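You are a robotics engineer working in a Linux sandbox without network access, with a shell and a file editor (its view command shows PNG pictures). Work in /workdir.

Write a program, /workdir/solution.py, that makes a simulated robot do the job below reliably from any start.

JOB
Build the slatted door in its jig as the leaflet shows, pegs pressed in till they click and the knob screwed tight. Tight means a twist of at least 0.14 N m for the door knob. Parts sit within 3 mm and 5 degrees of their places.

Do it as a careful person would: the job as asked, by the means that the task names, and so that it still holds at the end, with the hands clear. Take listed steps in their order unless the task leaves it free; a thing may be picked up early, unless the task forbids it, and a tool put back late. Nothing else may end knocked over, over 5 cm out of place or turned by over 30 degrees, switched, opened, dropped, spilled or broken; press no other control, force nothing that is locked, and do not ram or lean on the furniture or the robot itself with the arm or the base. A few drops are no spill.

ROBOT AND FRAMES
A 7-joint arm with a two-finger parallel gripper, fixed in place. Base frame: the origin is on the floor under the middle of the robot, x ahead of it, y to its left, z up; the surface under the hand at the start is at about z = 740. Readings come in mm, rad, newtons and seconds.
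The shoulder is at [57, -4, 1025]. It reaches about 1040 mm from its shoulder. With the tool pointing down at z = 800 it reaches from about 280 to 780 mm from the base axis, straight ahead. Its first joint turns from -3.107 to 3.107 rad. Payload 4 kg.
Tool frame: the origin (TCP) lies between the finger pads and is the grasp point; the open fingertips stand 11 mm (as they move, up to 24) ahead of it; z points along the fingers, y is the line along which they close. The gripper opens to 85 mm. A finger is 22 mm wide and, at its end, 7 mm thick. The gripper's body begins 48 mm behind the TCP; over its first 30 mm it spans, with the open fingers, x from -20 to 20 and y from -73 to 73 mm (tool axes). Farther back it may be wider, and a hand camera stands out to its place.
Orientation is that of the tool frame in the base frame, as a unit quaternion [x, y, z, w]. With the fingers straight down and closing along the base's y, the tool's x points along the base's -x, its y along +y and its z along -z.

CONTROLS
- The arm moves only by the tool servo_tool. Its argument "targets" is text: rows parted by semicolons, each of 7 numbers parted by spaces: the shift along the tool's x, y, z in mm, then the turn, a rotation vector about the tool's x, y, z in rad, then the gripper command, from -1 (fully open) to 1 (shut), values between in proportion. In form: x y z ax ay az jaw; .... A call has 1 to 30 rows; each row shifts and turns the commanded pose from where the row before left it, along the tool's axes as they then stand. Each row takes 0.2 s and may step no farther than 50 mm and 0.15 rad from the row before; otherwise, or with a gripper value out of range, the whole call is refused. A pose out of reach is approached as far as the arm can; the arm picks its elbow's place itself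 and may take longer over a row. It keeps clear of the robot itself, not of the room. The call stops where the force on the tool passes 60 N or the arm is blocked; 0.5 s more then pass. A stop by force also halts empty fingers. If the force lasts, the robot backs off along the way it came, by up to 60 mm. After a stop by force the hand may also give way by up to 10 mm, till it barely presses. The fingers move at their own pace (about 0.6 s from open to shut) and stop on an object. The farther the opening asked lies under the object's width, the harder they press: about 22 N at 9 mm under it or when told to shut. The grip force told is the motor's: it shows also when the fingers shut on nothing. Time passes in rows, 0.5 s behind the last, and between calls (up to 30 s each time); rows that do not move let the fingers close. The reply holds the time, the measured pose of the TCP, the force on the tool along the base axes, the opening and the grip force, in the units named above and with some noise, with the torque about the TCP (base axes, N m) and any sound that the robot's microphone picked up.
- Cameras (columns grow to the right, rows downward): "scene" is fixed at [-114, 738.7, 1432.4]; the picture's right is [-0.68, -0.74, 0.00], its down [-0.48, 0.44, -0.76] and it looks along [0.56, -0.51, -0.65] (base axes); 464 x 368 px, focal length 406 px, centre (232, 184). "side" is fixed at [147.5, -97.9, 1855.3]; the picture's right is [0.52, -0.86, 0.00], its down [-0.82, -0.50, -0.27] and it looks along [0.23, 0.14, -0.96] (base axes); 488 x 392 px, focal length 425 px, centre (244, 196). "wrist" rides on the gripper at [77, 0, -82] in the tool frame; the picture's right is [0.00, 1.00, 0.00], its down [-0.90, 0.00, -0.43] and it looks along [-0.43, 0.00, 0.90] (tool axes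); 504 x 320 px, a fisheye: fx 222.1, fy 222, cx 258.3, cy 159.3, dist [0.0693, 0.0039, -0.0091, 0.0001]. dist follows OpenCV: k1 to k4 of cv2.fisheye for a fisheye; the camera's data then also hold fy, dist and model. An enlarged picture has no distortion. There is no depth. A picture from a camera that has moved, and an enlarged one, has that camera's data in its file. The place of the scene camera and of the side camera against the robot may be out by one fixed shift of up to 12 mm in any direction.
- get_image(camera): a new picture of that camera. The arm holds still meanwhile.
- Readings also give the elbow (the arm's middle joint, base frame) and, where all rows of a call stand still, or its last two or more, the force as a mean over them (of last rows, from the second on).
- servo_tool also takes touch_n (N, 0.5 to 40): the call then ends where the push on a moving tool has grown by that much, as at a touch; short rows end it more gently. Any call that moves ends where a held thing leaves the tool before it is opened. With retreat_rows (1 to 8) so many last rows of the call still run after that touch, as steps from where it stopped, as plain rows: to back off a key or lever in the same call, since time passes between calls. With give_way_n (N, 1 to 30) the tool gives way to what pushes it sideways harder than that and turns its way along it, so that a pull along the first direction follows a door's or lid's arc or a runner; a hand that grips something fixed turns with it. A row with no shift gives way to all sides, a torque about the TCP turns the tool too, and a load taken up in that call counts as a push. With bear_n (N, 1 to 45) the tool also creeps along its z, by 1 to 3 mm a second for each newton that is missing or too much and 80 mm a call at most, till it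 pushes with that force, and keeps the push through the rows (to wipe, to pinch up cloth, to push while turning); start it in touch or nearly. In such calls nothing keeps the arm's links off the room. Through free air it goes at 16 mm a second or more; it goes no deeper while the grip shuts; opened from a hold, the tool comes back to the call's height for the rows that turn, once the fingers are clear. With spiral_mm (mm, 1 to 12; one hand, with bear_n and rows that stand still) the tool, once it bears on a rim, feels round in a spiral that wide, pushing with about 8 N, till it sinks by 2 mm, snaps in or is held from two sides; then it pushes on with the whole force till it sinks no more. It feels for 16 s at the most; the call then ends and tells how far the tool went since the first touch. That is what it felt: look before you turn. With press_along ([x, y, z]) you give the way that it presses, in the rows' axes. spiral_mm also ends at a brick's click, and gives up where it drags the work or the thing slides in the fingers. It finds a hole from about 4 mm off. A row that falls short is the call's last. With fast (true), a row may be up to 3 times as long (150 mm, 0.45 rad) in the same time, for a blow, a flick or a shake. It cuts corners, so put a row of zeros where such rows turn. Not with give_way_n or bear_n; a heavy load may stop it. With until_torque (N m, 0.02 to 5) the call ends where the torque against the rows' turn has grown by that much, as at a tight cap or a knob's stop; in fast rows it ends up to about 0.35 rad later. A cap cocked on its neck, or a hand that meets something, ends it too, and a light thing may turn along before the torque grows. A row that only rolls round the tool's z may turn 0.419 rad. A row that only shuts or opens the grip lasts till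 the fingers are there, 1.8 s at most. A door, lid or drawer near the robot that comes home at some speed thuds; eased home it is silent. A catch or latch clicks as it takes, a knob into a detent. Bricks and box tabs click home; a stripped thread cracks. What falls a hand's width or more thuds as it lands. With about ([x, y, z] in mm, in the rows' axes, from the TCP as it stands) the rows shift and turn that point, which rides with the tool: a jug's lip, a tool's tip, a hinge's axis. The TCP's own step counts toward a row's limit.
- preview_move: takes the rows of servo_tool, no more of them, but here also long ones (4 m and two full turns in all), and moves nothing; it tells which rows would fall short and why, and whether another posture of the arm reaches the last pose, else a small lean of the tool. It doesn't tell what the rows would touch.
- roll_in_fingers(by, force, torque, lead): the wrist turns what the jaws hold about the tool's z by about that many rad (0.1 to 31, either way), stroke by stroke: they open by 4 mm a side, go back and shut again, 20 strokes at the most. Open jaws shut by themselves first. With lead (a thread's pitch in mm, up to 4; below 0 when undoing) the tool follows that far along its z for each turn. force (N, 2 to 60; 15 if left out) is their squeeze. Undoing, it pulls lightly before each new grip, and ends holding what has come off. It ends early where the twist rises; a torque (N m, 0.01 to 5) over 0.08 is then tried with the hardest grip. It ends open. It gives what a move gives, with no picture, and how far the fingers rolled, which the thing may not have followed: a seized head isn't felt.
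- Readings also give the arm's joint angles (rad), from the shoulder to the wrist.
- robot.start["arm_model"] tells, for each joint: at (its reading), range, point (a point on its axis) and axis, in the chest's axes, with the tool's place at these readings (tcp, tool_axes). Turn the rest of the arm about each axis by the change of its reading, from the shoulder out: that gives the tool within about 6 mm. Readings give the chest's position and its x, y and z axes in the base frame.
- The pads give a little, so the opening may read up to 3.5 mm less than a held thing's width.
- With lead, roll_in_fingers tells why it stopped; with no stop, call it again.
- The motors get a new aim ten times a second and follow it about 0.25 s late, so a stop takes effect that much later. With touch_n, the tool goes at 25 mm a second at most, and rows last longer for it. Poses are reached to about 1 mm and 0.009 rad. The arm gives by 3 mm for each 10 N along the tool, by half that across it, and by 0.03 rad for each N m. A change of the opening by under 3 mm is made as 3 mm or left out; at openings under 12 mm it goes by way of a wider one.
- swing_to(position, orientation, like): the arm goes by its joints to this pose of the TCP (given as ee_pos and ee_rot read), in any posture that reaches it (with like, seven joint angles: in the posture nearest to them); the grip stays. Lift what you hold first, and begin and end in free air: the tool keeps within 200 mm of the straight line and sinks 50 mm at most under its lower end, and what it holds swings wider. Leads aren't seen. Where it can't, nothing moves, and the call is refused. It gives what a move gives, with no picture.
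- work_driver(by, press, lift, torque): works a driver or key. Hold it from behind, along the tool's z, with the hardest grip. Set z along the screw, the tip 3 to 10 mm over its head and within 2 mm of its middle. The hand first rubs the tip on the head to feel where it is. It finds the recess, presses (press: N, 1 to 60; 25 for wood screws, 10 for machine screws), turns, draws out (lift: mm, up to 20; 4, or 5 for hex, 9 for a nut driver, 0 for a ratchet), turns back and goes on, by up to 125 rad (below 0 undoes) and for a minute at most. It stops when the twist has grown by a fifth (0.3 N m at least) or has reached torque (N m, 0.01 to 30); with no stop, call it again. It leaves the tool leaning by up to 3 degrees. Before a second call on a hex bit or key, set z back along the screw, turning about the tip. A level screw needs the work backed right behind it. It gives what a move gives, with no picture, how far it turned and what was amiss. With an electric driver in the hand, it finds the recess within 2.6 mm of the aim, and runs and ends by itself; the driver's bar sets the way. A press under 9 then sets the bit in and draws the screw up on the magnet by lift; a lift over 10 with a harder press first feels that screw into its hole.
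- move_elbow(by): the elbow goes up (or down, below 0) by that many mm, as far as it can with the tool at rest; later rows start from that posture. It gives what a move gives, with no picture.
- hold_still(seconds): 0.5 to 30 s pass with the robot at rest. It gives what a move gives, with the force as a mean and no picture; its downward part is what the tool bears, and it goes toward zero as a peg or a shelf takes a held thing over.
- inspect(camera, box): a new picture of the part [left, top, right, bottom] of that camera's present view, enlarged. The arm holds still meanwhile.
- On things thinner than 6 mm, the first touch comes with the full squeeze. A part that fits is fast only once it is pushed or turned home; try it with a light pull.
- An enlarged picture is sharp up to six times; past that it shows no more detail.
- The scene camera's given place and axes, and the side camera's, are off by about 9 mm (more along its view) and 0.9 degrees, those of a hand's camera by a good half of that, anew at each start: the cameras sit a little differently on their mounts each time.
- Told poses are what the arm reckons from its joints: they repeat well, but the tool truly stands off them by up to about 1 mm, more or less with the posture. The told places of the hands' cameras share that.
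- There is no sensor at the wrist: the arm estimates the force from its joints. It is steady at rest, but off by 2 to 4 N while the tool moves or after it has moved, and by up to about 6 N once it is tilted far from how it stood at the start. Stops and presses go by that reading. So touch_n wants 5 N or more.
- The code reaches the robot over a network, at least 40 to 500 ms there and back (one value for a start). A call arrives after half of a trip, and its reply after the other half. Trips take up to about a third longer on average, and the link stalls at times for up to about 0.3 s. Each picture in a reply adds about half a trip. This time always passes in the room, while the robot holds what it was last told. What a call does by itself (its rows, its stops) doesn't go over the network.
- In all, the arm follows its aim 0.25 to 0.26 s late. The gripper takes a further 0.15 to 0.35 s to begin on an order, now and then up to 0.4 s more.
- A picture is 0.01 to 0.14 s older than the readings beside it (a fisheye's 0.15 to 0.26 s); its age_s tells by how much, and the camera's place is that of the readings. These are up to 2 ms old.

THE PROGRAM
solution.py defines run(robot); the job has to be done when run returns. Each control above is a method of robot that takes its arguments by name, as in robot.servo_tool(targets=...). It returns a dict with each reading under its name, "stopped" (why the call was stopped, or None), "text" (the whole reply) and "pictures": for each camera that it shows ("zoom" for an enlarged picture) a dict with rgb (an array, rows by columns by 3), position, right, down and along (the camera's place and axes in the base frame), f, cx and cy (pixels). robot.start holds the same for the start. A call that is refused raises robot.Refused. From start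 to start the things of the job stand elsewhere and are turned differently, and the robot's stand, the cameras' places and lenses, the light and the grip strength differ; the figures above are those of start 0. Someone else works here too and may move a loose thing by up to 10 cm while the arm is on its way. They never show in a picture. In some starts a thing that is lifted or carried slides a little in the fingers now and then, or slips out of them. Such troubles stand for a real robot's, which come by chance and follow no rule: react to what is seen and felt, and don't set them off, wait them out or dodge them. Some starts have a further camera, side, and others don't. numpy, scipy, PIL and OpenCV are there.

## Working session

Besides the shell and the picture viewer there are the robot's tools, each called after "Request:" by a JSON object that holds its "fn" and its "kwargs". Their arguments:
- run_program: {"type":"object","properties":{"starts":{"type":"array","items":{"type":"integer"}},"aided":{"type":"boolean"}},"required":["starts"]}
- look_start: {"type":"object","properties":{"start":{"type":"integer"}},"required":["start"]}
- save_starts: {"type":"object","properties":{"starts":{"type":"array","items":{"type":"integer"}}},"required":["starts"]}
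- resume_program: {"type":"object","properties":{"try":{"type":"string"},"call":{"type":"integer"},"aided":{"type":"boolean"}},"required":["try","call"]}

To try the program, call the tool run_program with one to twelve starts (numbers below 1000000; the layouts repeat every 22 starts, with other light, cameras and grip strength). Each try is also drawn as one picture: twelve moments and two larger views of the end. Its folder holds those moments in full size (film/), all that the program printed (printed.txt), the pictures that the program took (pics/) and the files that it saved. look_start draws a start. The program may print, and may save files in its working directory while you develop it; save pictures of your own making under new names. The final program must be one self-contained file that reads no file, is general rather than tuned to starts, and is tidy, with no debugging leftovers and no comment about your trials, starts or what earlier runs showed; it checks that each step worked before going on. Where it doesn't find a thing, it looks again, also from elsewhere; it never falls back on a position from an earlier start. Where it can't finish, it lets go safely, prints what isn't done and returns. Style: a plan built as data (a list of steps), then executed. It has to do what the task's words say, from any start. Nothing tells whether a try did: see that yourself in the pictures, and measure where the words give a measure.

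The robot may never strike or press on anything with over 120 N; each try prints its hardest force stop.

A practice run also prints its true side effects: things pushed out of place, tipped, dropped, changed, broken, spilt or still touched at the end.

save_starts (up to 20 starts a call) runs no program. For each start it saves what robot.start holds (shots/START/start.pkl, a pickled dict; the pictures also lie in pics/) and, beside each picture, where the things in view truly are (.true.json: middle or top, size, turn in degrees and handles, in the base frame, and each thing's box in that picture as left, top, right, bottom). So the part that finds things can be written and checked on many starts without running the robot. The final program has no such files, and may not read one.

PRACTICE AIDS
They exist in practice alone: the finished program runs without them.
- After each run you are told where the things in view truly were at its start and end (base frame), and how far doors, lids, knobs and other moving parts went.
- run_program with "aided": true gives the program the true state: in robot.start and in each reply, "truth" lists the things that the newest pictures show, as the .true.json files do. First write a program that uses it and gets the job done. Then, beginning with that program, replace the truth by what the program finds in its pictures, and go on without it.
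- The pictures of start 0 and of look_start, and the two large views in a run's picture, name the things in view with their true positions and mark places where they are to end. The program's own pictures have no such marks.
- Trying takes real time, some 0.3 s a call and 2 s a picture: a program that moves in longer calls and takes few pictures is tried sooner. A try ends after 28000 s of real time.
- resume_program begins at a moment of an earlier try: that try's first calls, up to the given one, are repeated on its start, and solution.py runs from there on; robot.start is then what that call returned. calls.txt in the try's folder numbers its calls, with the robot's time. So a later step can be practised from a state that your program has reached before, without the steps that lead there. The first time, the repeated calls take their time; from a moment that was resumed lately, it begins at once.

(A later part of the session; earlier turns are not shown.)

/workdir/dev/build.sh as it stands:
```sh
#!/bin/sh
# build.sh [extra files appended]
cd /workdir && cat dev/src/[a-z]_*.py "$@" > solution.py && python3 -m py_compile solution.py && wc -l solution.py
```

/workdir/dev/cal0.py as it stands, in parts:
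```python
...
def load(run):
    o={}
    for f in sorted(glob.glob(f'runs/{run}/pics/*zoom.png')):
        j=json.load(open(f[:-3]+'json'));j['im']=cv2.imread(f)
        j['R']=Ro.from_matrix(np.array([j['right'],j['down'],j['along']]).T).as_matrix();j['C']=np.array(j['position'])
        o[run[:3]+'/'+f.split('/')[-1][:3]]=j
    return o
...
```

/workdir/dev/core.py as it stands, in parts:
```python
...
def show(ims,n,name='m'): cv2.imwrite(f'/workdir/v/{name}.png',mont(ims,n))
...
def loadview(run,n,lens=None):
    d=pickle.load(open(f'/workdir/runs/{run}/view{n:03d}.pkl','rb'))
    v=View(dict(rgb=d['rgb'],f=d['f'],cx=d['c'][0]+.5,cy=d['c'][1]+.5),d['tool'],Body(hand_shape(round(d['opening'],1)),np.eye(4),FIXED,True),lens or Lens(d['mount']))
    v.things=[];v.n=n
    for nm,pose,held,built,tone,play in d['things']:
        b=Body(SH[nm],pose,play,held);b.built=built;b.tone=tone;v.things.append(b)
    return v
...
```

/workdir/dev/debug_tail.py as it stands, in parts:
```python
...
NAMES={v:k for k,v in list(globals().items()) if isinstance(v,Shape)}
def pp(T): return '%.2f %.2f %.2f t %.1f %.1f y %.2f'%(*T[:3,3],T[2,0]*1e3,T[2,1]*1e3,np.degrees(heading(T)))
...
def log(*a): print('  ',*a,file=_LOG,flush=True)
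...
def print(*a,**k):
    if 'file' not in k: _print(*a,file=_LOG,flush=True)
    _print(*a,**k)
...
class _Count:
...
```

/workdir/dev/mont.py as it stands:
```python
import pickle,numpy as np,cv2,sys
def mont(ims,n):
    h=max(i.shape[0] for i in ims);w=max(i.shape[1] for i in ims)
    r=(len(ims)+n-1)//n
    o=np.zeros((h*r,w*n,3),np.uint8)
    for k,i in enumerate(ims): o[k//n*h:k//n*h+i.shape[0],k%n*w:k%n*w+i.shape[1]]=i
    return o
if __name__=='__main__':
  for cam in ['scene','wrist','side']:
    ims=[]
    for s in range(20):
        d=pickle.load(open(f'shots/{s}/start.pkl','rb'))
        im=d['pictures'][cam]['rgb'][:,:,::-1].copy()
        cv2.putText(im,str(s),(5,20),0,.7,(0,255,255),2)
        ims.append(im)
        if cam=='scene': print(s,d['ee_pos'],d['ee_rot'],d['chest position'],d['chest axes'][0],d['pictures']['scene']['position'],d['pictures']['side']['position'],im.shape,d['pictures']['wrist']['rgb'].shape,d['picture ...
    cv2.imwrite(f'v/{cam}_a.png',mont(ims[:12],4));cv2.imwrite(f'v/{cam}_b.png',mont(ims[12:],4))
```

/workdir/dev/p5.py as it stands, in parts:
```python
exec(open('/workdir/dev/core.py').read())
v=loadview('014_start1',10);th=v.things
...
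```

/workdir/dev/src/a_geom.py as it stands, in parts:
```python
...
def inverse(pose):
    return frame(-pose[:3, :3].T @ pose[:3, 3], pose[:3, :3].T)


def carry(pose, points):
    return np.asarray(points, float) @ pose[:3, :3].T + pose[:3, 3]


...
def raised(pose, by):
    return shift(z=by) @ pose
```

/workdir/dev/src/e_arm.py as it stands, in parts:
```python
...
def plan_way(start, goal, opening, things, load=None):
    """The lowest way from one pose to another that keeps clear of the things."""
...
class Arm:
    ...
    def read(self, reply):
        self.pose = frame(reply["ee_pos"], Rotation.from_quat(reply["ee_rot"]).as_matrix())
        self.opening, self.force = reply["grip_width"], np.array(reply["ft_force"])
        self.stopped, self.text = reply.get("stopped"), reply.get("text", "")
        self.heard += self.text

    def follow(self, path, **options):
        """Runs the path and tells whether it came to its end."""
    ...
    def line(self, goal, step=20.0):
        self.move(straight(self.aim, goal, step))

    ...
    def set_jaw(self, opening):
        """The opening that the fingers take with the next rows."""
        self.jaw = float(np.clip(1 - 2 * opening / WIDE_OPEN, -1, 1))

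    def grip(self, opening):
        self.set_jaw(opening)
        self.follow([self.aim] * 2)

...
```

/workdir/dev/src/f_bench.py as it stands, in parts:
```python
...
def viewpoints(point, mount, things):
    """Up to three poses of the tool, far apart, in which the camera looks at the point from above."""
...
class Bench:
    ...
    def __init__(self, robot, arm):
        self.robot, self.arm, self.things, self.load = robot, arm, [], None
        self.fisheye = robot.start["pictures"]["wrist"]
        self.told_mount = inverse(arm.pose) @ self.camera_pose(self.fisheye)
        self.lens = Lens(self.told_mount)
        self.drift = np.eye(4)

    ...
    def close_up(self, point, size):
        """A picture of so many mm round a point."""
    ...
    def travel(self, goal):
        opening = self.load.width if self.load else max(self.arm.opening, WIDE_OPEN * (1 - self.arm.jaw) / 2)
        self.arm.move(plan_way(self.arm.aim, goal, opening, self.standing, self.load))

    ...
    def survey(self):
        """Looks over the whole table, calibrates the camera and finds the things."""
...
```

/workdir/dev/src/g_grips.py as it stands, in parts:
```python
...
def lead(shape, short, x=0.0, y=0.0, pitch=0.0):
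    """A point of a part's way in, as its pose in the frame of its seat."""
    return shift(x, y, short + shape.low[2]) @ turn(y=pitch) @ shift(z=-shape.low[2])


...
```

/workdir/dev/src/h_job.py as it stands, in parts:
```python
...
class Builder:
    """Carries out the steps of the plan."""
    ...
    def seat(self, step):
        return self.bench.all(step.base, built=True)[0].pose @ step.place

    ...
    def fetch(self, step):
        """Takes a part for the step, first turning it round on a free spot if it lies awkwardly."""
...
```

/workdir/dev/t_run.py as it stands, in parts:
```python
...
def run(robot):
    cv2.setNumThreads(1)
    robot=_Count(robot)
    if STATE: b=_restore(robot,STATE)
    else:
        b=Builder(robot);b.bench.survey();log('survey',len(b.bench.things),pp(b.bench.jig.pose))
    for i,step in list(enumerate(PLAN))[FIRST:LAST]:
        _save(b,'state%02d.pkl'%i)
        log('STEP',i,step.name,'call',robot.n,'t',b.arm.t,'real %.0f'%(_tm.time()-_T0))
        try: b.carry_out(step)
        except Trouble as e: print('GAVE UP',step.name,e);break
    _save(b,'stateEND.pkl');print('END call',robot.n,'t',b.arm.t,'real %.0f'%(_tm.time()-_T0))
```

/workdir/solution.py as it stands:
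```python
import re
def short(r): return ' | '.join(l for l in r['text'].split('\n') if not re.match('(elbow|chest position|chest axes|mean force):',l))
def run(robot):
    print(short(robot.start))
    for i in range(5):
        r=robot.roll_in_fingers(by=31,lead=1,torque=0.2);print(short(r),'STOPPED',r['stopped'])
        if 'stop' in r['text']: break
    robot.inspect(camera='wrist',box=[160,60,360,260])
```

```bash
cd /workdir; cat > dev/t_drop.py <<'E'
def _drop(b,robot,step,rng,recs):
    bench,arm=b.bench,b.arm
    b.fetch(step);body=bench.load;how=HANDLING[step.shape]
    goal=b.seat(step)@lead(body.shape,*how.way[0])@inverse(body.pose)
    path=plan_way(arm.aim,goal,body.width,bench.standing,body)
    u=rng.random();f=rng.uniform(0,.2) if u<.2 else rng.uniform(.2,.7) if u<.45 else rng.uniform(.65,1.0)
    if step.shape is KNOB: f=min(f,.8)
    k=max(1,int(f*len(path))-1)
    if k>1: arm.follow(path[:k-1])
    arm.set_jaw(min(85,body.width+30));arm.follow((path+[path[-1]]*3)[k-1:k+2])
    drop=arm.pose@body.pose;bench.things.remove(body);bench.load=None
    arm.follow([arm.aim]*4);arm.set_jaw(85);arm.line(raised(arm.aim,max(0,TABLE+150-arm.pose[2,3])),14)
    p=np.r_[carry(drop,body.shape.middle)[:2],TABLE+25];views=[];tr=[]
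    for pose in viewpoints(p,bench.lens.mount,bench.standing):
        bench.travel(pose);views.append(bench.close_up(p,320).n);tr.append(robot.truth)
    recs.append(dict(shape=NAMES[body.shape],drop=drop,f=f,views=views,truth=tr));_pk.dump(recs,open('drops.pkl','wb'));log('DROP',NAMES[body.shape],f,p,views)
def run(robot):
    cv2.setNumThreads(1)
    seed=int(robot.start['pictures']['scene']['rgb'][::7,::7].astype(int).sum());rng=np.random.default_rng(seed)
    robot=_Count(robot);b=Builder(robot);b.bench.survey();log('survey',len(b.bench.things),pp(b.bench.jig.pose))
    kind=rng.choice(3,p=[.3,.3,.4]);recs=[];print('kind',kind,len(b.bench.things))
    P=PLAN
    todo=[[(0,1),(1,0),(2,0),(4,0),(3,0),(6,0),(18,0)],
          [(0,1),(1,1),(2,1),(3,1),(4,0),(5,0),(7,0),(8,1),(9,0),(12,0),(14,0),(18,0)],
          [(0,1),(1,1),(2,1),(3,1),(8,1),(9,1),(10,1),(11,1),(12,0),(13,0),(14,0),(16,0),(17,0),(18,0)]][kind]
    for i,build in todo:
        step=P[i]
        if kind==0 and step.base is not JIG: step=step._replace(base=JIG,place=FRAME_PLACES.get(step.base,np.eye(4))@step.place)
        log('STEP',i,build,'call',robot.n)
        try:
            if build: step.action(b,step)
            else: _drop(b,robot,step,rng,recs)
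        except Exception as e:
            print(step.name,repr(e)[:80])
            try:
                b.arm.follow([b.arm.aim]*2)
                if b.bench.load: b.bench.things.remove(b.bench.load);b.bench.load=None
                b.arm.grip(min(85,b.arm.opening+8));b.arm.line(raised(b.arm.aim,max(0,TABLE+150-b.arm.pose[2,3])),14)
            except Exception as e: print(repr(e)[:80]);break
    print('END',len(recs),'real %.0f'%(_tm.time()-_T0))
E
dev/build.sh dev/debug_tail.py dev/t_drop.py
```

```text
1442 solution.py
```

Request:
{"fn": "run_program", "kwargs": {"starts": [2,3,4,5,7,8,9,10,11,12], "aided": true}}

```text
start 2: the program ran to its end; ended at 429 s after 189 calls; force stops 0; side effects: none; picture: runs/018_start2/film.png
truly, at the start (base frame, mm): knob stile middle [461.0, 115.0, 761.0], turned -3.0 degrees; hinge stile middle [457.0, 206.0, 759.0], turned -179.0 degrees; narrow door rail middle [423.0, 279.0, 755.0], turned -91.0 degrees; wide door rail middle [432.0, 376.0, 755.0], turned 74.0 degrees; door slat middle [577.0, -346.0, 762.0], turned -140.0 degrees; door slat middle [588.0, -379.0, 762.0], turned -140.0 degrees; door slat middle [598.0, -413.0, 762.0], turned -140.0 degrees; door slat middle [608.0, -446.0, 762.0], turned -140.0 degrees; door slat middle [619.0, -479.0, 762.0], turned -140.0 degrees; door slat middle [629.0, -513.0, 762.0], turned -140.0 degrees; door slat middle [639.0, -546.0, 762.0], turned -140.0 degrees; cover strip middle [381.0, -440.0, 745.0], turned -83.0 degrees; cover strip middle [443.0, -430.0, 745.0], turned -83.0 degrees; walnut peg middle [796.0, 214.0, 747.0], turned 26.0 degrees; walnut peg middle [681.0, 3.0, 747.0], turned -112.0 degrees; walnut peg middle [724.0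, 84.0, 747.0], turned 125.0 degrees
truly, at the end (base frame, mm): knob stile middle [396.0, -105.0, 773.0], turned -90.0 degrees; hinge stile middle [573.0, -105.0, 771.0], turned -90.0 degrees; narrow door rail middle [483.0, 16.0, 767.0], turned -90.0 degrees; wide door rail middle [482.0, -221.0, 767.0], turned 90.0 degrees; door slat middle [483.0, -48.0, 769.0], turned 90.0 degrees; door slat middle [568.0, -308.0, 743.0], turned -67.0 degrees; door slat middle [599.0, -387.0, 772.0], turned -176.0 degrees; door slat middle [608.0, -446.0, 762.0], turned 135.0 degrees; door slat middle [619.0, -479.0, 762.0], turned 135.0 degrees; door slat middle [629.0, -513.0, 762.0], turned 135.0 degrees; door slat middle [639.0, -546.0, 762.0], turned 135.0 degrees; cover strip middle [381.0, -440.0, 745.0], turned -83.0 degrees; cover strip middle [443.0, -430.0, 745.0], turned -83.0 degrees; walnut peg middle [395.0, -221.0, 793.0], turned 70.0 degrees; walnut peg middle [409.0, 26.0, 790.0], turned 55.0 degrees; walnut peg middle [724.0, 84.0, 747.0], turned 125.0 degrees
kind 1 22
END 7 real 604

start 3: the program ran to its end; ended at 277 s after 128 calls; force stops 0; side effects: none; picture: runs/018_start3/film.png
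truly, at the start (base frame, mm): knob stile middle [490.0, 175.0, 761.0], turned -4.0 degrees; hinge stile middle [473.0, 251.0, 760.0], turned 0.0 degrees; narrow door rail middle [424.0, 322.0, 755.0], turned -88.0 degrees; wide door rail middle [480.0, 483.0, 755.0], turned 111.0 degrees; door slat middle [610.0, -296.0, 762.0], turned -158.0 degrees; door slat middle [611.0, -331.0, 762.0], turned -158.0 degrees; door slat middle [611.0, -366.0, 762.0], turned -157.0 degrees; door slat middle [611.0, -401.0, 762.0], turned -157.0 degrees; door slat middle [612.0, -436.0, 762.0], turned -157.0 degrees; door slat middle [612.0, -471.0, 762.0], turned -157.0 degrees; door slat middle [613.0, -506.0, 762.0], turned -157.0 degrees; cover strip middle [335.0, -480.0, 745.0], turned 108.0 degrees; cover strip middle [308.0, -265.0, 745.0], turned -96.0 degrees; walnut peg middle [747.0, 372.0, 747.0], turned -2.0 degrees; walnut peg middle [666.0, 295.0, 747.0], turned 69.0 degrees; walnut peg middle [648.0, 458.0, 747.0], turned 31.0 degrees
truly, at the end (base frame, mm): knob stile middle [396.0, -55.0, 773.0], turned -90.0 degrees; hinge stile middle [499.0, 215.0, 760.0], turned -12.0 degrees; narrow door rail middle [435.0, 300.0, 755.0], turned -89.0 degrees; wide door rail middle [548.0, -50.0, 775.0], turned 127.0 degrees; door slat middle [610.0, -296.0, 762.0], turned -158.0 degrees; door slat middle [611.0, -331.0, 762.0], turned -158.0 degrees; door slat middle [611.0, -366.0, 762.0], turned -157.0 degrees; door slat middle [611.0, -401.0, 762.0], turned -157.0 degrees; door slat middle [612.0, -436.0, 762.0], turned -157.0 degrees; door slat middle [612.0, -471.0, 762.0], turned -157.0 degrees; door slat middle [613.0, -506.0, 762.0], turned -157.0 degrees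; cover strip middle [335.0, -480.0, 745.0], turned 108.0 degrees; cover strip middle [308.0, -265.0, 745.0], turned -96.0 degrees; walnut peg middle [747.0, 372.0, 747.0], turned -2.0 degrees; walnut peg middle [466.0, 183.0, 748.0], turned 46.0 degrees; walnut peg middle [643.0, -59.0, 748.0], turned 118.0 degrees
kind 0 22
END 6 real 428

start 4: the program ran to its end; ended at 526 s after 223 calls; force stops 0; side effects: none; picture: runs/018_start4/film.png
truly, at the start (base frame, mm): knob stile middle [548.0, 123.0, 761.0], turned -3.0 degrees; hinge stile middle [473.0, 201.0, 760.0], turned 0.0 degrees; narrow door rail middle [409.0, 298.0, 755.0], turned -88.0 degrees; wide door rail middle [438.0, 377.0, 755.0], turned -87.0 degrees; door slat middle [552.0, -315.0, 762.0], turned -158.0 degrees; door slat middle [555.0, -350.0, 762.0], turned -158.0 degrees; door slat middle [557.0, -385.0, 762.0], turned -157.0 degrees; door slat middle [560.0, -420.0, 762.0], turned -157.0 degrees; door slat middle [563.0, -455.0, 762.0], turned -157.0 degrees; door slat middle [565.0, -490.0, 762.0], turned -157.0 degrees; door slat middle [568.0, -525.0, 762.0], turned -157.0 degrees; cover strip middle [582.0, -614.0, 745.0], turned 5.0 degrees; cover strip middle [440.0, -449.0, 745.0], turned 93.0 degrees; walnut peg middle [586.0, 451.0, 747.0], turned 131.0 degrees; walnut peg middle [623.0, 421.0, 747.0], turned 147.0 degrees; walnut peg middle [786.0, 279.0, 747.0], turned -94.0 degrees
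truly, at the end (base frame, mm): knob stile middle [396.0, -105.0, 772.0], turned -90.0 degrees; hinge stile middle [573.0, -104.0, 771.0], turned -90.0 degrees; narrow door rail middle [483.0, 16.0, 767.0], turned -90.0 degrees; wide door rail middle [482.0, -221.0, 767.0], turned 90.0 degrees; door slat middle [482.0, -22.0, 769.0], turned 90.0 degrees; door slat middle [483.0, -48.0, 769.0], turned 90.0 degrees; door slat middle [484.0, -74.0, 769.0], turned 90.0 degrees; door slat middle [524.0, -198.0, 785.0], turned -88.0 degrees; door slat middle [500.0, -235.0, 787.0], turned 24.0 degrees; door slat middle [565.0, -436.0, 761.0], turned -96.0 degrees; door slat middle [568.0, -525.0, 762.0], turned 111.0 degrees; cover strip middle [580.0, -613.0, 745.0], turned 5.0 degrees; cover strip middle [558.0, -190.0, 794.0], turned -132.0 degrees; walnut peg middle [586.0, 451.0, 747.0], turned 131.0 degrees; walnut peg middle [623.0, 421.0, 747.0], turned 147.0 degrees; walnut peg middle [786.0, 279.0, 747.0], turned -94.0 degrees
kind 2 22
END 6 real 718

start 5: the program ran to its end; ended at 477 s after 212 calls; force stops 0; side effects: none; picture: runs/018_start5/film.png
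truly, at the start (base frame, mm): knob stile middle [473.0, 222.0, 761.0], turned 0.0 degrees; hinge stile middle [527.0, 291.0, 760.0], turned -2.0 degrees; narrow door rail middle [418.0, 372.0, 755.0], turned -86.0 degrees; wide door rail middle [401.0, 466.0, 755.0], turned 82.0 degrees; door slat middle [506.0, -260.0, 762.0], turned -180.0 degrees; door slat middle [514.0, -294.0, 762.0], turned -180.0 degrees; door slat middle [522.0, -328.0, 762.0], turned -180.0 degrees; door slat middle [530.0, -362.0, 762.0], turned -180.0 degrees; door slat middle [538.0, -396.0, 762.0], turned -180.0 degrees; door slat middle [546.0, -430.0, 762.0], turned -180.0 degrees; door slat middle [554.0, -464.0, 762.0], turned -180.0 degrees; cover strip middle [310.0, -70.0, 745.0], turned 75.0 degrees; cover strip middle [335.0, -350.0, 745.0], turned 100.0 degrees; walnut peg middle [488.0, 173.0, 747.0], turned 62.0 degrees; walnut peg middle [768.0, 337.0, 747.0], turned 26.0 degrees; walnut peg middle [713.0, 533.0, 747.0], turned 148.0 degrees
truly, at the end (base frame, mm): knob stile middle [396.0, -5.0, 773.0], turned -90.0 degrees; hinge stile middle [573.0, -5.0, 771.0], turned -90.0 degrees; narrow door rail middle [483.0, 116.0, 767.0], turned -90.0 degrees; wide door rail middle [483.0, -121.0, 767.0], turned 90.0 degrees; door slat middle [492.0, -50.0, 775.0], turned -2.0 degrees; door slat middle [471.0, -41.0, 778.0], turned 25.0 degrees; door slat middle [522.0, -21.0, 775.0], turned -162.0 degrees; door slat middle [530.0, -362.0, 762.0], turned 106.0 degrees; door slat middle [538.0, -396.0, 762.0], turned 105.0 degrees; door slat middle [546.0, -430.0, 762.0], turned 104.0 degrees; door slat middle [554.0, -464.0, 762.0], turned 104.0 degrees; cover strip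 middle [310.0, -70.0, 745.0], turned 75.0 degrees; cover strip middle [335.0, -350.0, 745.0], turned 100.0 degrees; walnut peg middle [474.0, 56.0, 764.0], turned 70.0 degrees; walnut peg middle [774.0, 343.0, 748.0], turned 60.0 degrees; walnut peg middle [713.0, 533.0, 747.0], turned 148.0 degrees
kind 1 22
the knob Trouble('the arm stopped short (None)')
END 6 real 668

start 7: the program ran to its end; ended at 312 s after 139 calls; force stops 0; side effects: none; picture: runs/018_start7/film.png
truly, at the start (base frame, mm): knob stile middle [577.0, 259.0, 761.0], turned 0.0 degrees; hinge stile middle [526.0, 329.0, 760.0], turned -1.0 degrees; narrow door rail middle [527.0, 397.0, 755.0], turned -88.0 degrees; wide door rail middle [519.0, 496.0, 755.0], turned -84.0 degrees; door slat middle [722.0, -168.0, 762.0], turned -76.0 degrees; door slat middle [711.0, -201.0, 762.0], turned -76.0 degrees; door slat middle [701.0, -235.0, 762.0], turned -76.0 degrees; door slat middle [691.0, -268.0, 762.0], turned -76.0 degrees; door slat middle [680.0, -302.0, 762.0], turned -76.0 degrees; door slat middle [670.0, -335.0, 762.0], turned -76.0 degrees; door slat middle [660.0, -369.0, 762.0], turned -73.0 degrees; cover strip middle [634.0, -488.0, 745.0], turned 5.0 degrees; cover strip middle [502.0, -251.0, 745.0], turned -116.0 degrees; walnut peg middle [627.0, 612.0, 747.0], turned 76.0 degrees; walnut peg middle [743.0, 195.0, 748.0], turned 3.0 degrees; walnut peg middle [809.0, 425.0, 747.0], turned 36.0 degrees
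truly, at the end (base frame, mm): knob stile middle [496.0, 46.0, 773.0], turned -90.0 degrees; hinge stile middle [673.0, 46.0, 772.0], turned -90.0 degrees; narrow door rail middle [583.0, 166.0, 767.0], turned -90.0 degrees; wide door rail middle [583.0, -70.0, 767.0], turned 90.0 degrees; door slat middle [722.0, -168.0, 762.0], turned -76.0 degrees; door slat middle [711.0, -201.0, 762.0], turned -76.0 degrees; door slat middle [701.0, -235.0, 762.0], turned -76.0 degrees; door slat middle [691.0, -268.0, 762.0], turned -76.0 degrees; door slat middle [680.0, -302.0, 762.0], turned -76.0 degrees; door slat middle [670.0, -335.0, 762.0], turned -76.0 degrees; door slat middle [660.0, -369.0, 762.0], turned -73.0 degrees; cover strip middle [634.0, -488.0, 745.0], turned 5.0 degrees; cover strip middle [502.0, -251.0, 745.0], turned -116.0 degrees; walnut peg middle [538.0, 231.0, 748.0], turned -68.0 degrees; walnut peg middle [743.0, 195.0, 748.0], turned 3.0 degrees; walnut peg middle [670.0, 167.0, 791.0], turned -76.0 degrees
kind 1 22
peg 4 Trouble('no clear way')
slat 1 Trouble('no clear way')
slat 4 Trouble('no clear way')
slat 6 Trouble('no clear way')
END 3 real 499

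start 8: the program ran to its end; ended at 485 s after 227 calls; force stops 0; side effects: none; picture: runs/018_start8/film.png
truly, at the start (base frame, mm): knob stile middle [611.0, 215.0, 760.0], turned -1.0 degrees; hinge stile middle [470.0, 292.0, 760.0], turned 0.0 degrees; narrow door rail middle [447.0, 380.0, 755.0], turned -90.0 degrees; wide door rail middle [412.0, 526.0, 755.0], turned 63.0 degrees; door slat middle [544.0, -225.0, 762.0], turned -158.0 degrees; door slat middle [549.0, -259.0, 762.0], turned -158.0 degrees; door slat middle [554.0, -294.0, 762.0], turned -157.0 degrees; door slat middle [560.0, -329.0, 762.0], turned -157.0 degrees; door slat middle [565.0, -363.0, 762.0], turned -157.0 degrees; door slat middle [570.0, -398.0, 762.0], turned -157.0 degrees; door slat middle [575.0, -432.0, 762.0], turned -157.0 degrees; cover strip middle [320.0, -208.0, 745.0], turned -89.0 degrees; cover strip middle [398.0, -318.0, 745.0], turned -107.0 degrees; walnut peg middle [699.0, 301.0, 747.0], turned 142.0 degrees; walnut peg middle [640.0, 321.0, 747.0], turned 170.0 degrees; walnut peg middle [625.0, 560.0, 747.0], turned 113.0 degrees
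truly, at the end (base frame, mm): knob stile middle [398.0, -5.0, 775.0], turned -89.0 degrees; hinge stile middle [581.0, 24.0, 782.0], turned -89.0 degrees; narrow door rail middle [485.0, 135.0, 777.0], turned -80.0 degrees; wide door rail middle [491.0, -112.0, 774.0], turned 97.0 degrees; door slat middle [484.0, 98.0, 769.0], turned 112.0 degrees; door slat middle [484.0, 65.0, 781.0], turned 95.0 degrees; door slat middle [483.0, 34.0, 788.0], turned 83.0 degrees; door slat middle [494.0, -44.0, 778.0], turned 115.0 degrees; door slat middle [571.0, -326.0, 762.0], turned -174.0 degrees; door slat middle [484.0, -80.0, 793.0], turned -87.0 degrees; door slat middle [575.0, -432.0, 762.0], turned 145.0 degrees; cover strip middle [502.0, 6.0, 781.0], turned -100.0 degrees; cover strip middle [459.0, -218.0, 745.0], turned -157.0 degrees; walnut peg middle [699.0, 301.0, 747.0], turned 142.0 degrees; walnut peg middle [640.0, 321.0, 747.0], turned 170.0 degrees; walnut peg middle [625.0, 560.0, 747.0], turned 113.0 degrees
kind 2 22
END 6 real 724

start 9: the program ran to its end; ended at 509 s after 241 calls; force stops 0; side effects: none; picture: runs/018_start9/film.png
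truly, at the start (base frame, mm): knob stile middle [483.0, 282.0, 761.0], turned 0.0 degrees; hinge stile middle [462.0, 354.0, 760.0], turned 4.0 degrees; narrow door rail middle [413.0, 430.0, 755.0], turned -86.0 degrees; wide door rail middle [375.0, 573.0, 755.0], turned 139.0 degrees; door slat middle [555.0, -191.0, 762.0], turned -158.0 degrees; door slat middle [566.0, -225.0, 762.0], turned -158.0 degrees; door slat middle [576.0, -258.0, 762.0], turned -156.0 degrees; door slat middle [586.0, -291.0, 762.0], turned -156.0 degrees; door slat middle [597.0, -325.0, 762.0], turned -156.0 degrees; door slat middle [607.0, -358.0, 762.0], turned -156.0 degrees; door slat middle [617.0, -392.0, 762.0], turned -156.0 degrees; cover strip middle [297.0, 5.0, 745.0], turned -83.0 degrees; cover strip middle [394.0, -286.0, 745.0], turned -83.0 degrees; walnut peg middle [619.0, 598.0, 747.0], turned 174.0 degrees; walnut peg middle [684.0, 293.0, 747.0], turned 39.0 degrees; walnut peg middle [495.0, 226.0, 747.0], turned -155.0 degrees
truly, at the end (base frame, mm): knob stile middle [396.0, 46.0, 772.0], turned -90.0 degrees; hinge stile middle [573.0, 46.0, 771.0], turned -90.0 degrees; narrow door rail middle [483.0, 166.0, 767.0], turned 90.0 degrees; wide door rail middle [483.0, -70.0, 767.0], turned 90.0 degrees; door slat middle [482.0, 128.0, 769.0], turned 90.0 degrees; door slat middle [483.0, 102.0, 769.0], turned 90.0 degrees; door slat middle [483.0, 76.0, 769.0], turned 90.0 degrees; door slat middle [577.0, -182.0, 772.0], turned -69.0 degrees; door slat middle [511.0, -135.0, 769.0], turned -19.0 degrees; door slat middle [482.0, -181.0, 757.0], turned 108.0 degrees; door slat middle [617.0, -392.0, 762.0], turned -15.0 degrees; cover strip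 middle [297.0, 5.0, 745.0], turned -83.0 degrees; cover strip middle [481.0, -194.0, 761.0], turned -164.0 degrees; walnut peg middle [619.0, 598.0, 747.0], turned 174.0 degrees; walnut peg middle [684.0, 293.0, 747.0], turned 39.0 degrees; walnut peg middle [495.0, 226.0, 747.0], turned -155.0 degrees
kind 2 20
the knob side's cover strip Trouble('no such part is to be seen')
the knob Trouble('no such part is to be seen')
END 4 real 772

start 10: the program ran to its end; ended at 273 s after 114 calls; force stops 0; side effects: none; picture: runs/018_start10/film.png
truly, at the start (base frame, mm): knob stile middle [477.0, 273.0, 761.0], turned -1.0 degrees; hinge stile middle [443.0, 356.0, 760.0], turned 0.0 degrees; narrow door rail middle [433.0, 422.0, 755.0], turned -90.0 degrees; wide door rail middle [433.0, 497.0, 755.0], turned -90.0 degrees; door slat middle [576.0, -173.0, 762.0], turned 180.0 degrees; door slat middle [572.0, -208.0, 762.0], turned 180.0 degrees; door slat middle [568.0, -243.0, 762.0], turned 180.0 degrees; door slat middle [564.0, -278.0, 762.0], turned 180.0 degrees; door slat middle [560.0, -312.0, 762.0], turned 180.0 degrees; door slat middle [556.0, -347.0, 762.0], turned 180.0 degrees; door slat middle [553.0, -382.0, 762.0], turned 180.0 degrees; cover strip middle [338.0, -267.0, 745.0], turned -65.0 degrees; cover strip middle [441.0, -275.0, 745.0], turned -91.0 degrees; walnut peg middle [705.0, 317.0, 747.0], turned -112.0 degrees; walnut peg middle [470.0, 566.0, 747.0], turned -142.0 degrees; walnut peg middle [402.0, 216.0, 747.0], turned 36.0 degrees
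truly, at the end (base frame, mm): knob stile middle [396.0, 45.0, 773.0], turned -90.0 degrees; hinge stile middle [498.0, 288.0, 759.0], turned -21.0 degrees; narrow door rail middle [479.0, 269.0, 785.0], turned 167.0 degrees; wide door rail middle [453.0, 477.0, 755.0], turned -100.0 degrees; door slat middle [576.0, -173.0, 762.0], turned 180.0 degrees; door slat middle [572.0, -208.0, 762.0], turned 180.0 degrees; door slat middle [568.0, -243.0, 762.0], turned 180.0 degrees; door slat middle [564.0, -278.0, 762.0], turned 180.0 degrees; door slat middle [560.0, -312.0, 762.0], turned 180.0 degrees; door slat middle [556.0, -347.0, 762.0], turned 180.0 degrees; door slat middle [553.0, -382.0, 762.0], turned 180.0 degrees; cover strip middle [338.0, -267.0, 745.0], turned -65.0 degrees; cover strip middle [441.0, -275.0, 745.0], turned -91.0 degrees; walnut peg middle [705.0, 317.0, 747.0], turned -112.0 degrees; walnut peg middle [470.0, 566.0, 747.0], turned -142.0 degrees; walnut peg middle [421.0, 216.0, 748.0], turned 72.0 degrees
kind 0 22
peg 1 Trouble('the fingers met something')
peg 3 Trouble('the arm stopped short (stopped in row 5: the held thing left the tool; 
END 4 real 408

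start 11: the program ran to its end; ended at 325 s after 124 calls; force stops 0; side effects: none; picture: runs/018_start11/film.png
truly, at the start (base frame, mm): knob stile middle [534.0, 228.0, 761.0], turned 0.0 degrees; hinge stile middle [531.0, 300.0, 760.0], turned 2.0 degrees; narrow door rail middle [476.0, 375.0, 755.0], turned -91.0 degrees; wide door rail middle [484.0, 445.0, 755.0], turned -93.0 degrees; door slat middle [703.0, -247.0, 762.0], turned 0.0 degrees; door slat middle [695.0, -281.0, 762.0], turned 0.0 degrees; door slat middle [687.0, -315.0, 762.0], turned 0.0 degrees; door slat middle [679.0, -349.0, 762.0], turned 0.0 degrees; door slat middle [671.0, -383.0, 762.0], turned 0.0 degrees; door slat middle [663.0, -417.0, 762.0], turned 0.0 degrees; door slat middle [655.0, -451.0, 762.0], turned 0.0 degrees; cover strip middle [502.0, -340.0, 745.0], turned -78.0 degrees; cover strip middle [413.0, -359.0, 745.0], turned -80.0 degrees; walnut peg middle [663.0, 509.0, 747.0], turned -61.0 degrees; walnut peg middle [603.0, 175.0, 747.0], turned 153.0 degrees; walnut peg middle [747.0, 420.0, 747.0], turned -133.0 degrees
truly, at the end (base frame, mm): knob stile middle [446.0, -5.0, 773.0], turned -90.0 degrees; hinge stile middle [623.0, -5.0, 772.0], turned -90.0 degrees; narrow door rail middle [532.0, 116.0, 767.0], turned 90.0 degrees; wide door rail middle [534.0, -121.0, 767.0], turned -90.0 degrees; door slat middle [703.0, -247.0, 762.0], turned 0.0 degrees; door slat middle [695.0, -281.0, 762.0], turned 0.0 degrees; door slat middle [687.0, -315.0, 762.0], turned 0.0 degrees; door slat middle [679.0, -349.0, 762.0], turned 0.0 degrees; door slat middle [671.0, -383.0, 762.0], turned 0.0 degrees; door slat middle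 [663.0, -417.0, 762.0], turned 0.0 degrees; door slat middle [655.0, -451.0, 762.0], turned 0.0 degrees; cover strip middle [502.0, -340.0, 745.0], turned -78.0 degrees; cover strip middle [413.0, -359.0, 745.0], turned -80.0 degrees; walnut peg middle [663.0, 509.0, 747.0], turned -61.0 degrees; walnut peg middle [591.0, 180.0, 748.0], turned 144.0 degrees; walnut peg middle [747.0, 420.0, 747.0], turned -133.0 degrees
kind 1 22
peg 4 Trouble('the arm stopped short (None)')
Trouble('the arm stopped short (None)')
END 2 real 513

start 12: the program ran to its end; ended at 454 s after 200 calls; force stops 0; side effects: none; picture: runs/018_start12/film.png
truly, at the start (base frame, mm): knob stile middle [472.0, 267.0, 760.0], turned 1.0 degrees; hinge stile middle [475.0, 343.0, 760.0], turned -2.0 degrees; narrow door rail middle [408.0, 422.0, 755.0], turned -90.0 degrees; wide door rail middle [414.0, 561.0, 755.0], turned -50.0 degrees; door slat middle [575.0, -175.0, 762.0], turned -158.0 degrees; door slat middle [574.0, -210.0, 762.0], turned -158.0 degrees; door slat middle [573.0, -245.0, 762.0], turned -157.0 degrees; door slat middle [572.0, -280.0, 762.0], turned -157.0 degrees; door slat middle [571.0, -315.0, 762.0], turned -157.0 degrees; door slat middle [570.0, -350.0, 762.0], turned -157.0 degrees; door slat middle [569.0, -385.0, 762.0], turned -157.0 degrees; cover strip middle [309.0, -181.0, 745.0], turned 93.0 degrees; cover strip middle [435.0, -284.0, 745.0], turned -100.0 degrees; walnut peg middle [720.0, 407.0, 747.0], turned 27.0 degrees; walnut peg middle [652.0, 301.0, 747.0], turned 124.0 degrees; walnut peg middle [777.0, 326.0, 747.0], turned 63.0 degrees
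truly, at the end (base frame, mm): knob stile middle [396.0, 45.0, 773.0], turned -90.0 degrees; hinge stile middle [573.0, 45.0, 771.0], turned -90.0 degrees; narrow door rail middle [484.0, 166.0, 767.0], turned -90.0 degrees; wide door rail middle [483.0, -71.0, 767.0], turned -90.0 degrees; door slat middle [570.0, -124.0, 752.0], turned -90.0 degrees; door slat middle [511.0, -36.0, 781.0], turned 53.0 degrees; door slat middle [568.0, -224.0, 772.0], turned -43.0 degrees; door slat middle [572.0, -280.0, 762.0], turned 70.0 degrees; door slat middle [571.0, -315.0, 762.0], turned 70.0 degrees; door slat middle [570.0, -350.0, 762.0], turned 70.0 degrees; door slat middle [569.0, -385.0, 762.0], turned 70.0 degrees; cover strip middle [309.0, -181.0, 745.0], turned 93.0 degrees; cover strip middle [435.0, -284.0, 745.0], turned -100.0 degrees; walnut peg middle [449.0, 259.0, 748.0], turned -8.0 degrees; walnut peg middle [652.0, 301.0, 747.0], turned 124.0 degrees; walnut peg middle [703.0, 253.0, 748.0], turned -3.0 degrees
kind 1 22
the knob Trouble('the arm stopped short (None)')
END 6 real 643
```

```bash
cd /workdir; cat > dev/p6.py <<'E'
exec(open('/workdir/dev/core.py').read())
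ims=[];i=0
for d in sorted(glob.glob('/workdir/runs/018_start*/drops.pkl'),key=lambda s:int(s.split('start')[1].split('/')[0])):
    run=d.split('/')[-2]
    for r in pickle.load(open(d,'rb')):
        if r['views']:
            v=loadview(run,r['views'][0]);im=cv2.resize(v.rgb[:,:,::-1].astype(np.uint8),(300,300),interpolation=cv2.INTER_AREA)
            cv2.putText(im,'%d s%s %s %.2f n%d'%(i,run[9:],r['shape'],r['f'],len(r['views'])),(3,14),0,.45,(0,255,255),1);ims.append(im)
        else: print('no views',run,r['shape'])
        i+=1
print(len(ims));show(ims[:25],5,'a');show(ims[25:50],5,'b')
E
python3 dev/p6.py; grep -h "left the tool" runs/018*/log.txt | cut -c1-100
```

```text
50
   [235.8] [401.5, 220.3, 806.7] 0.0 stopped in row 5: the held thing left the tool; the commanded p
peg 3 Trouble('the arm stopped short (stopped in row 5: the held thing left the tool; 
```

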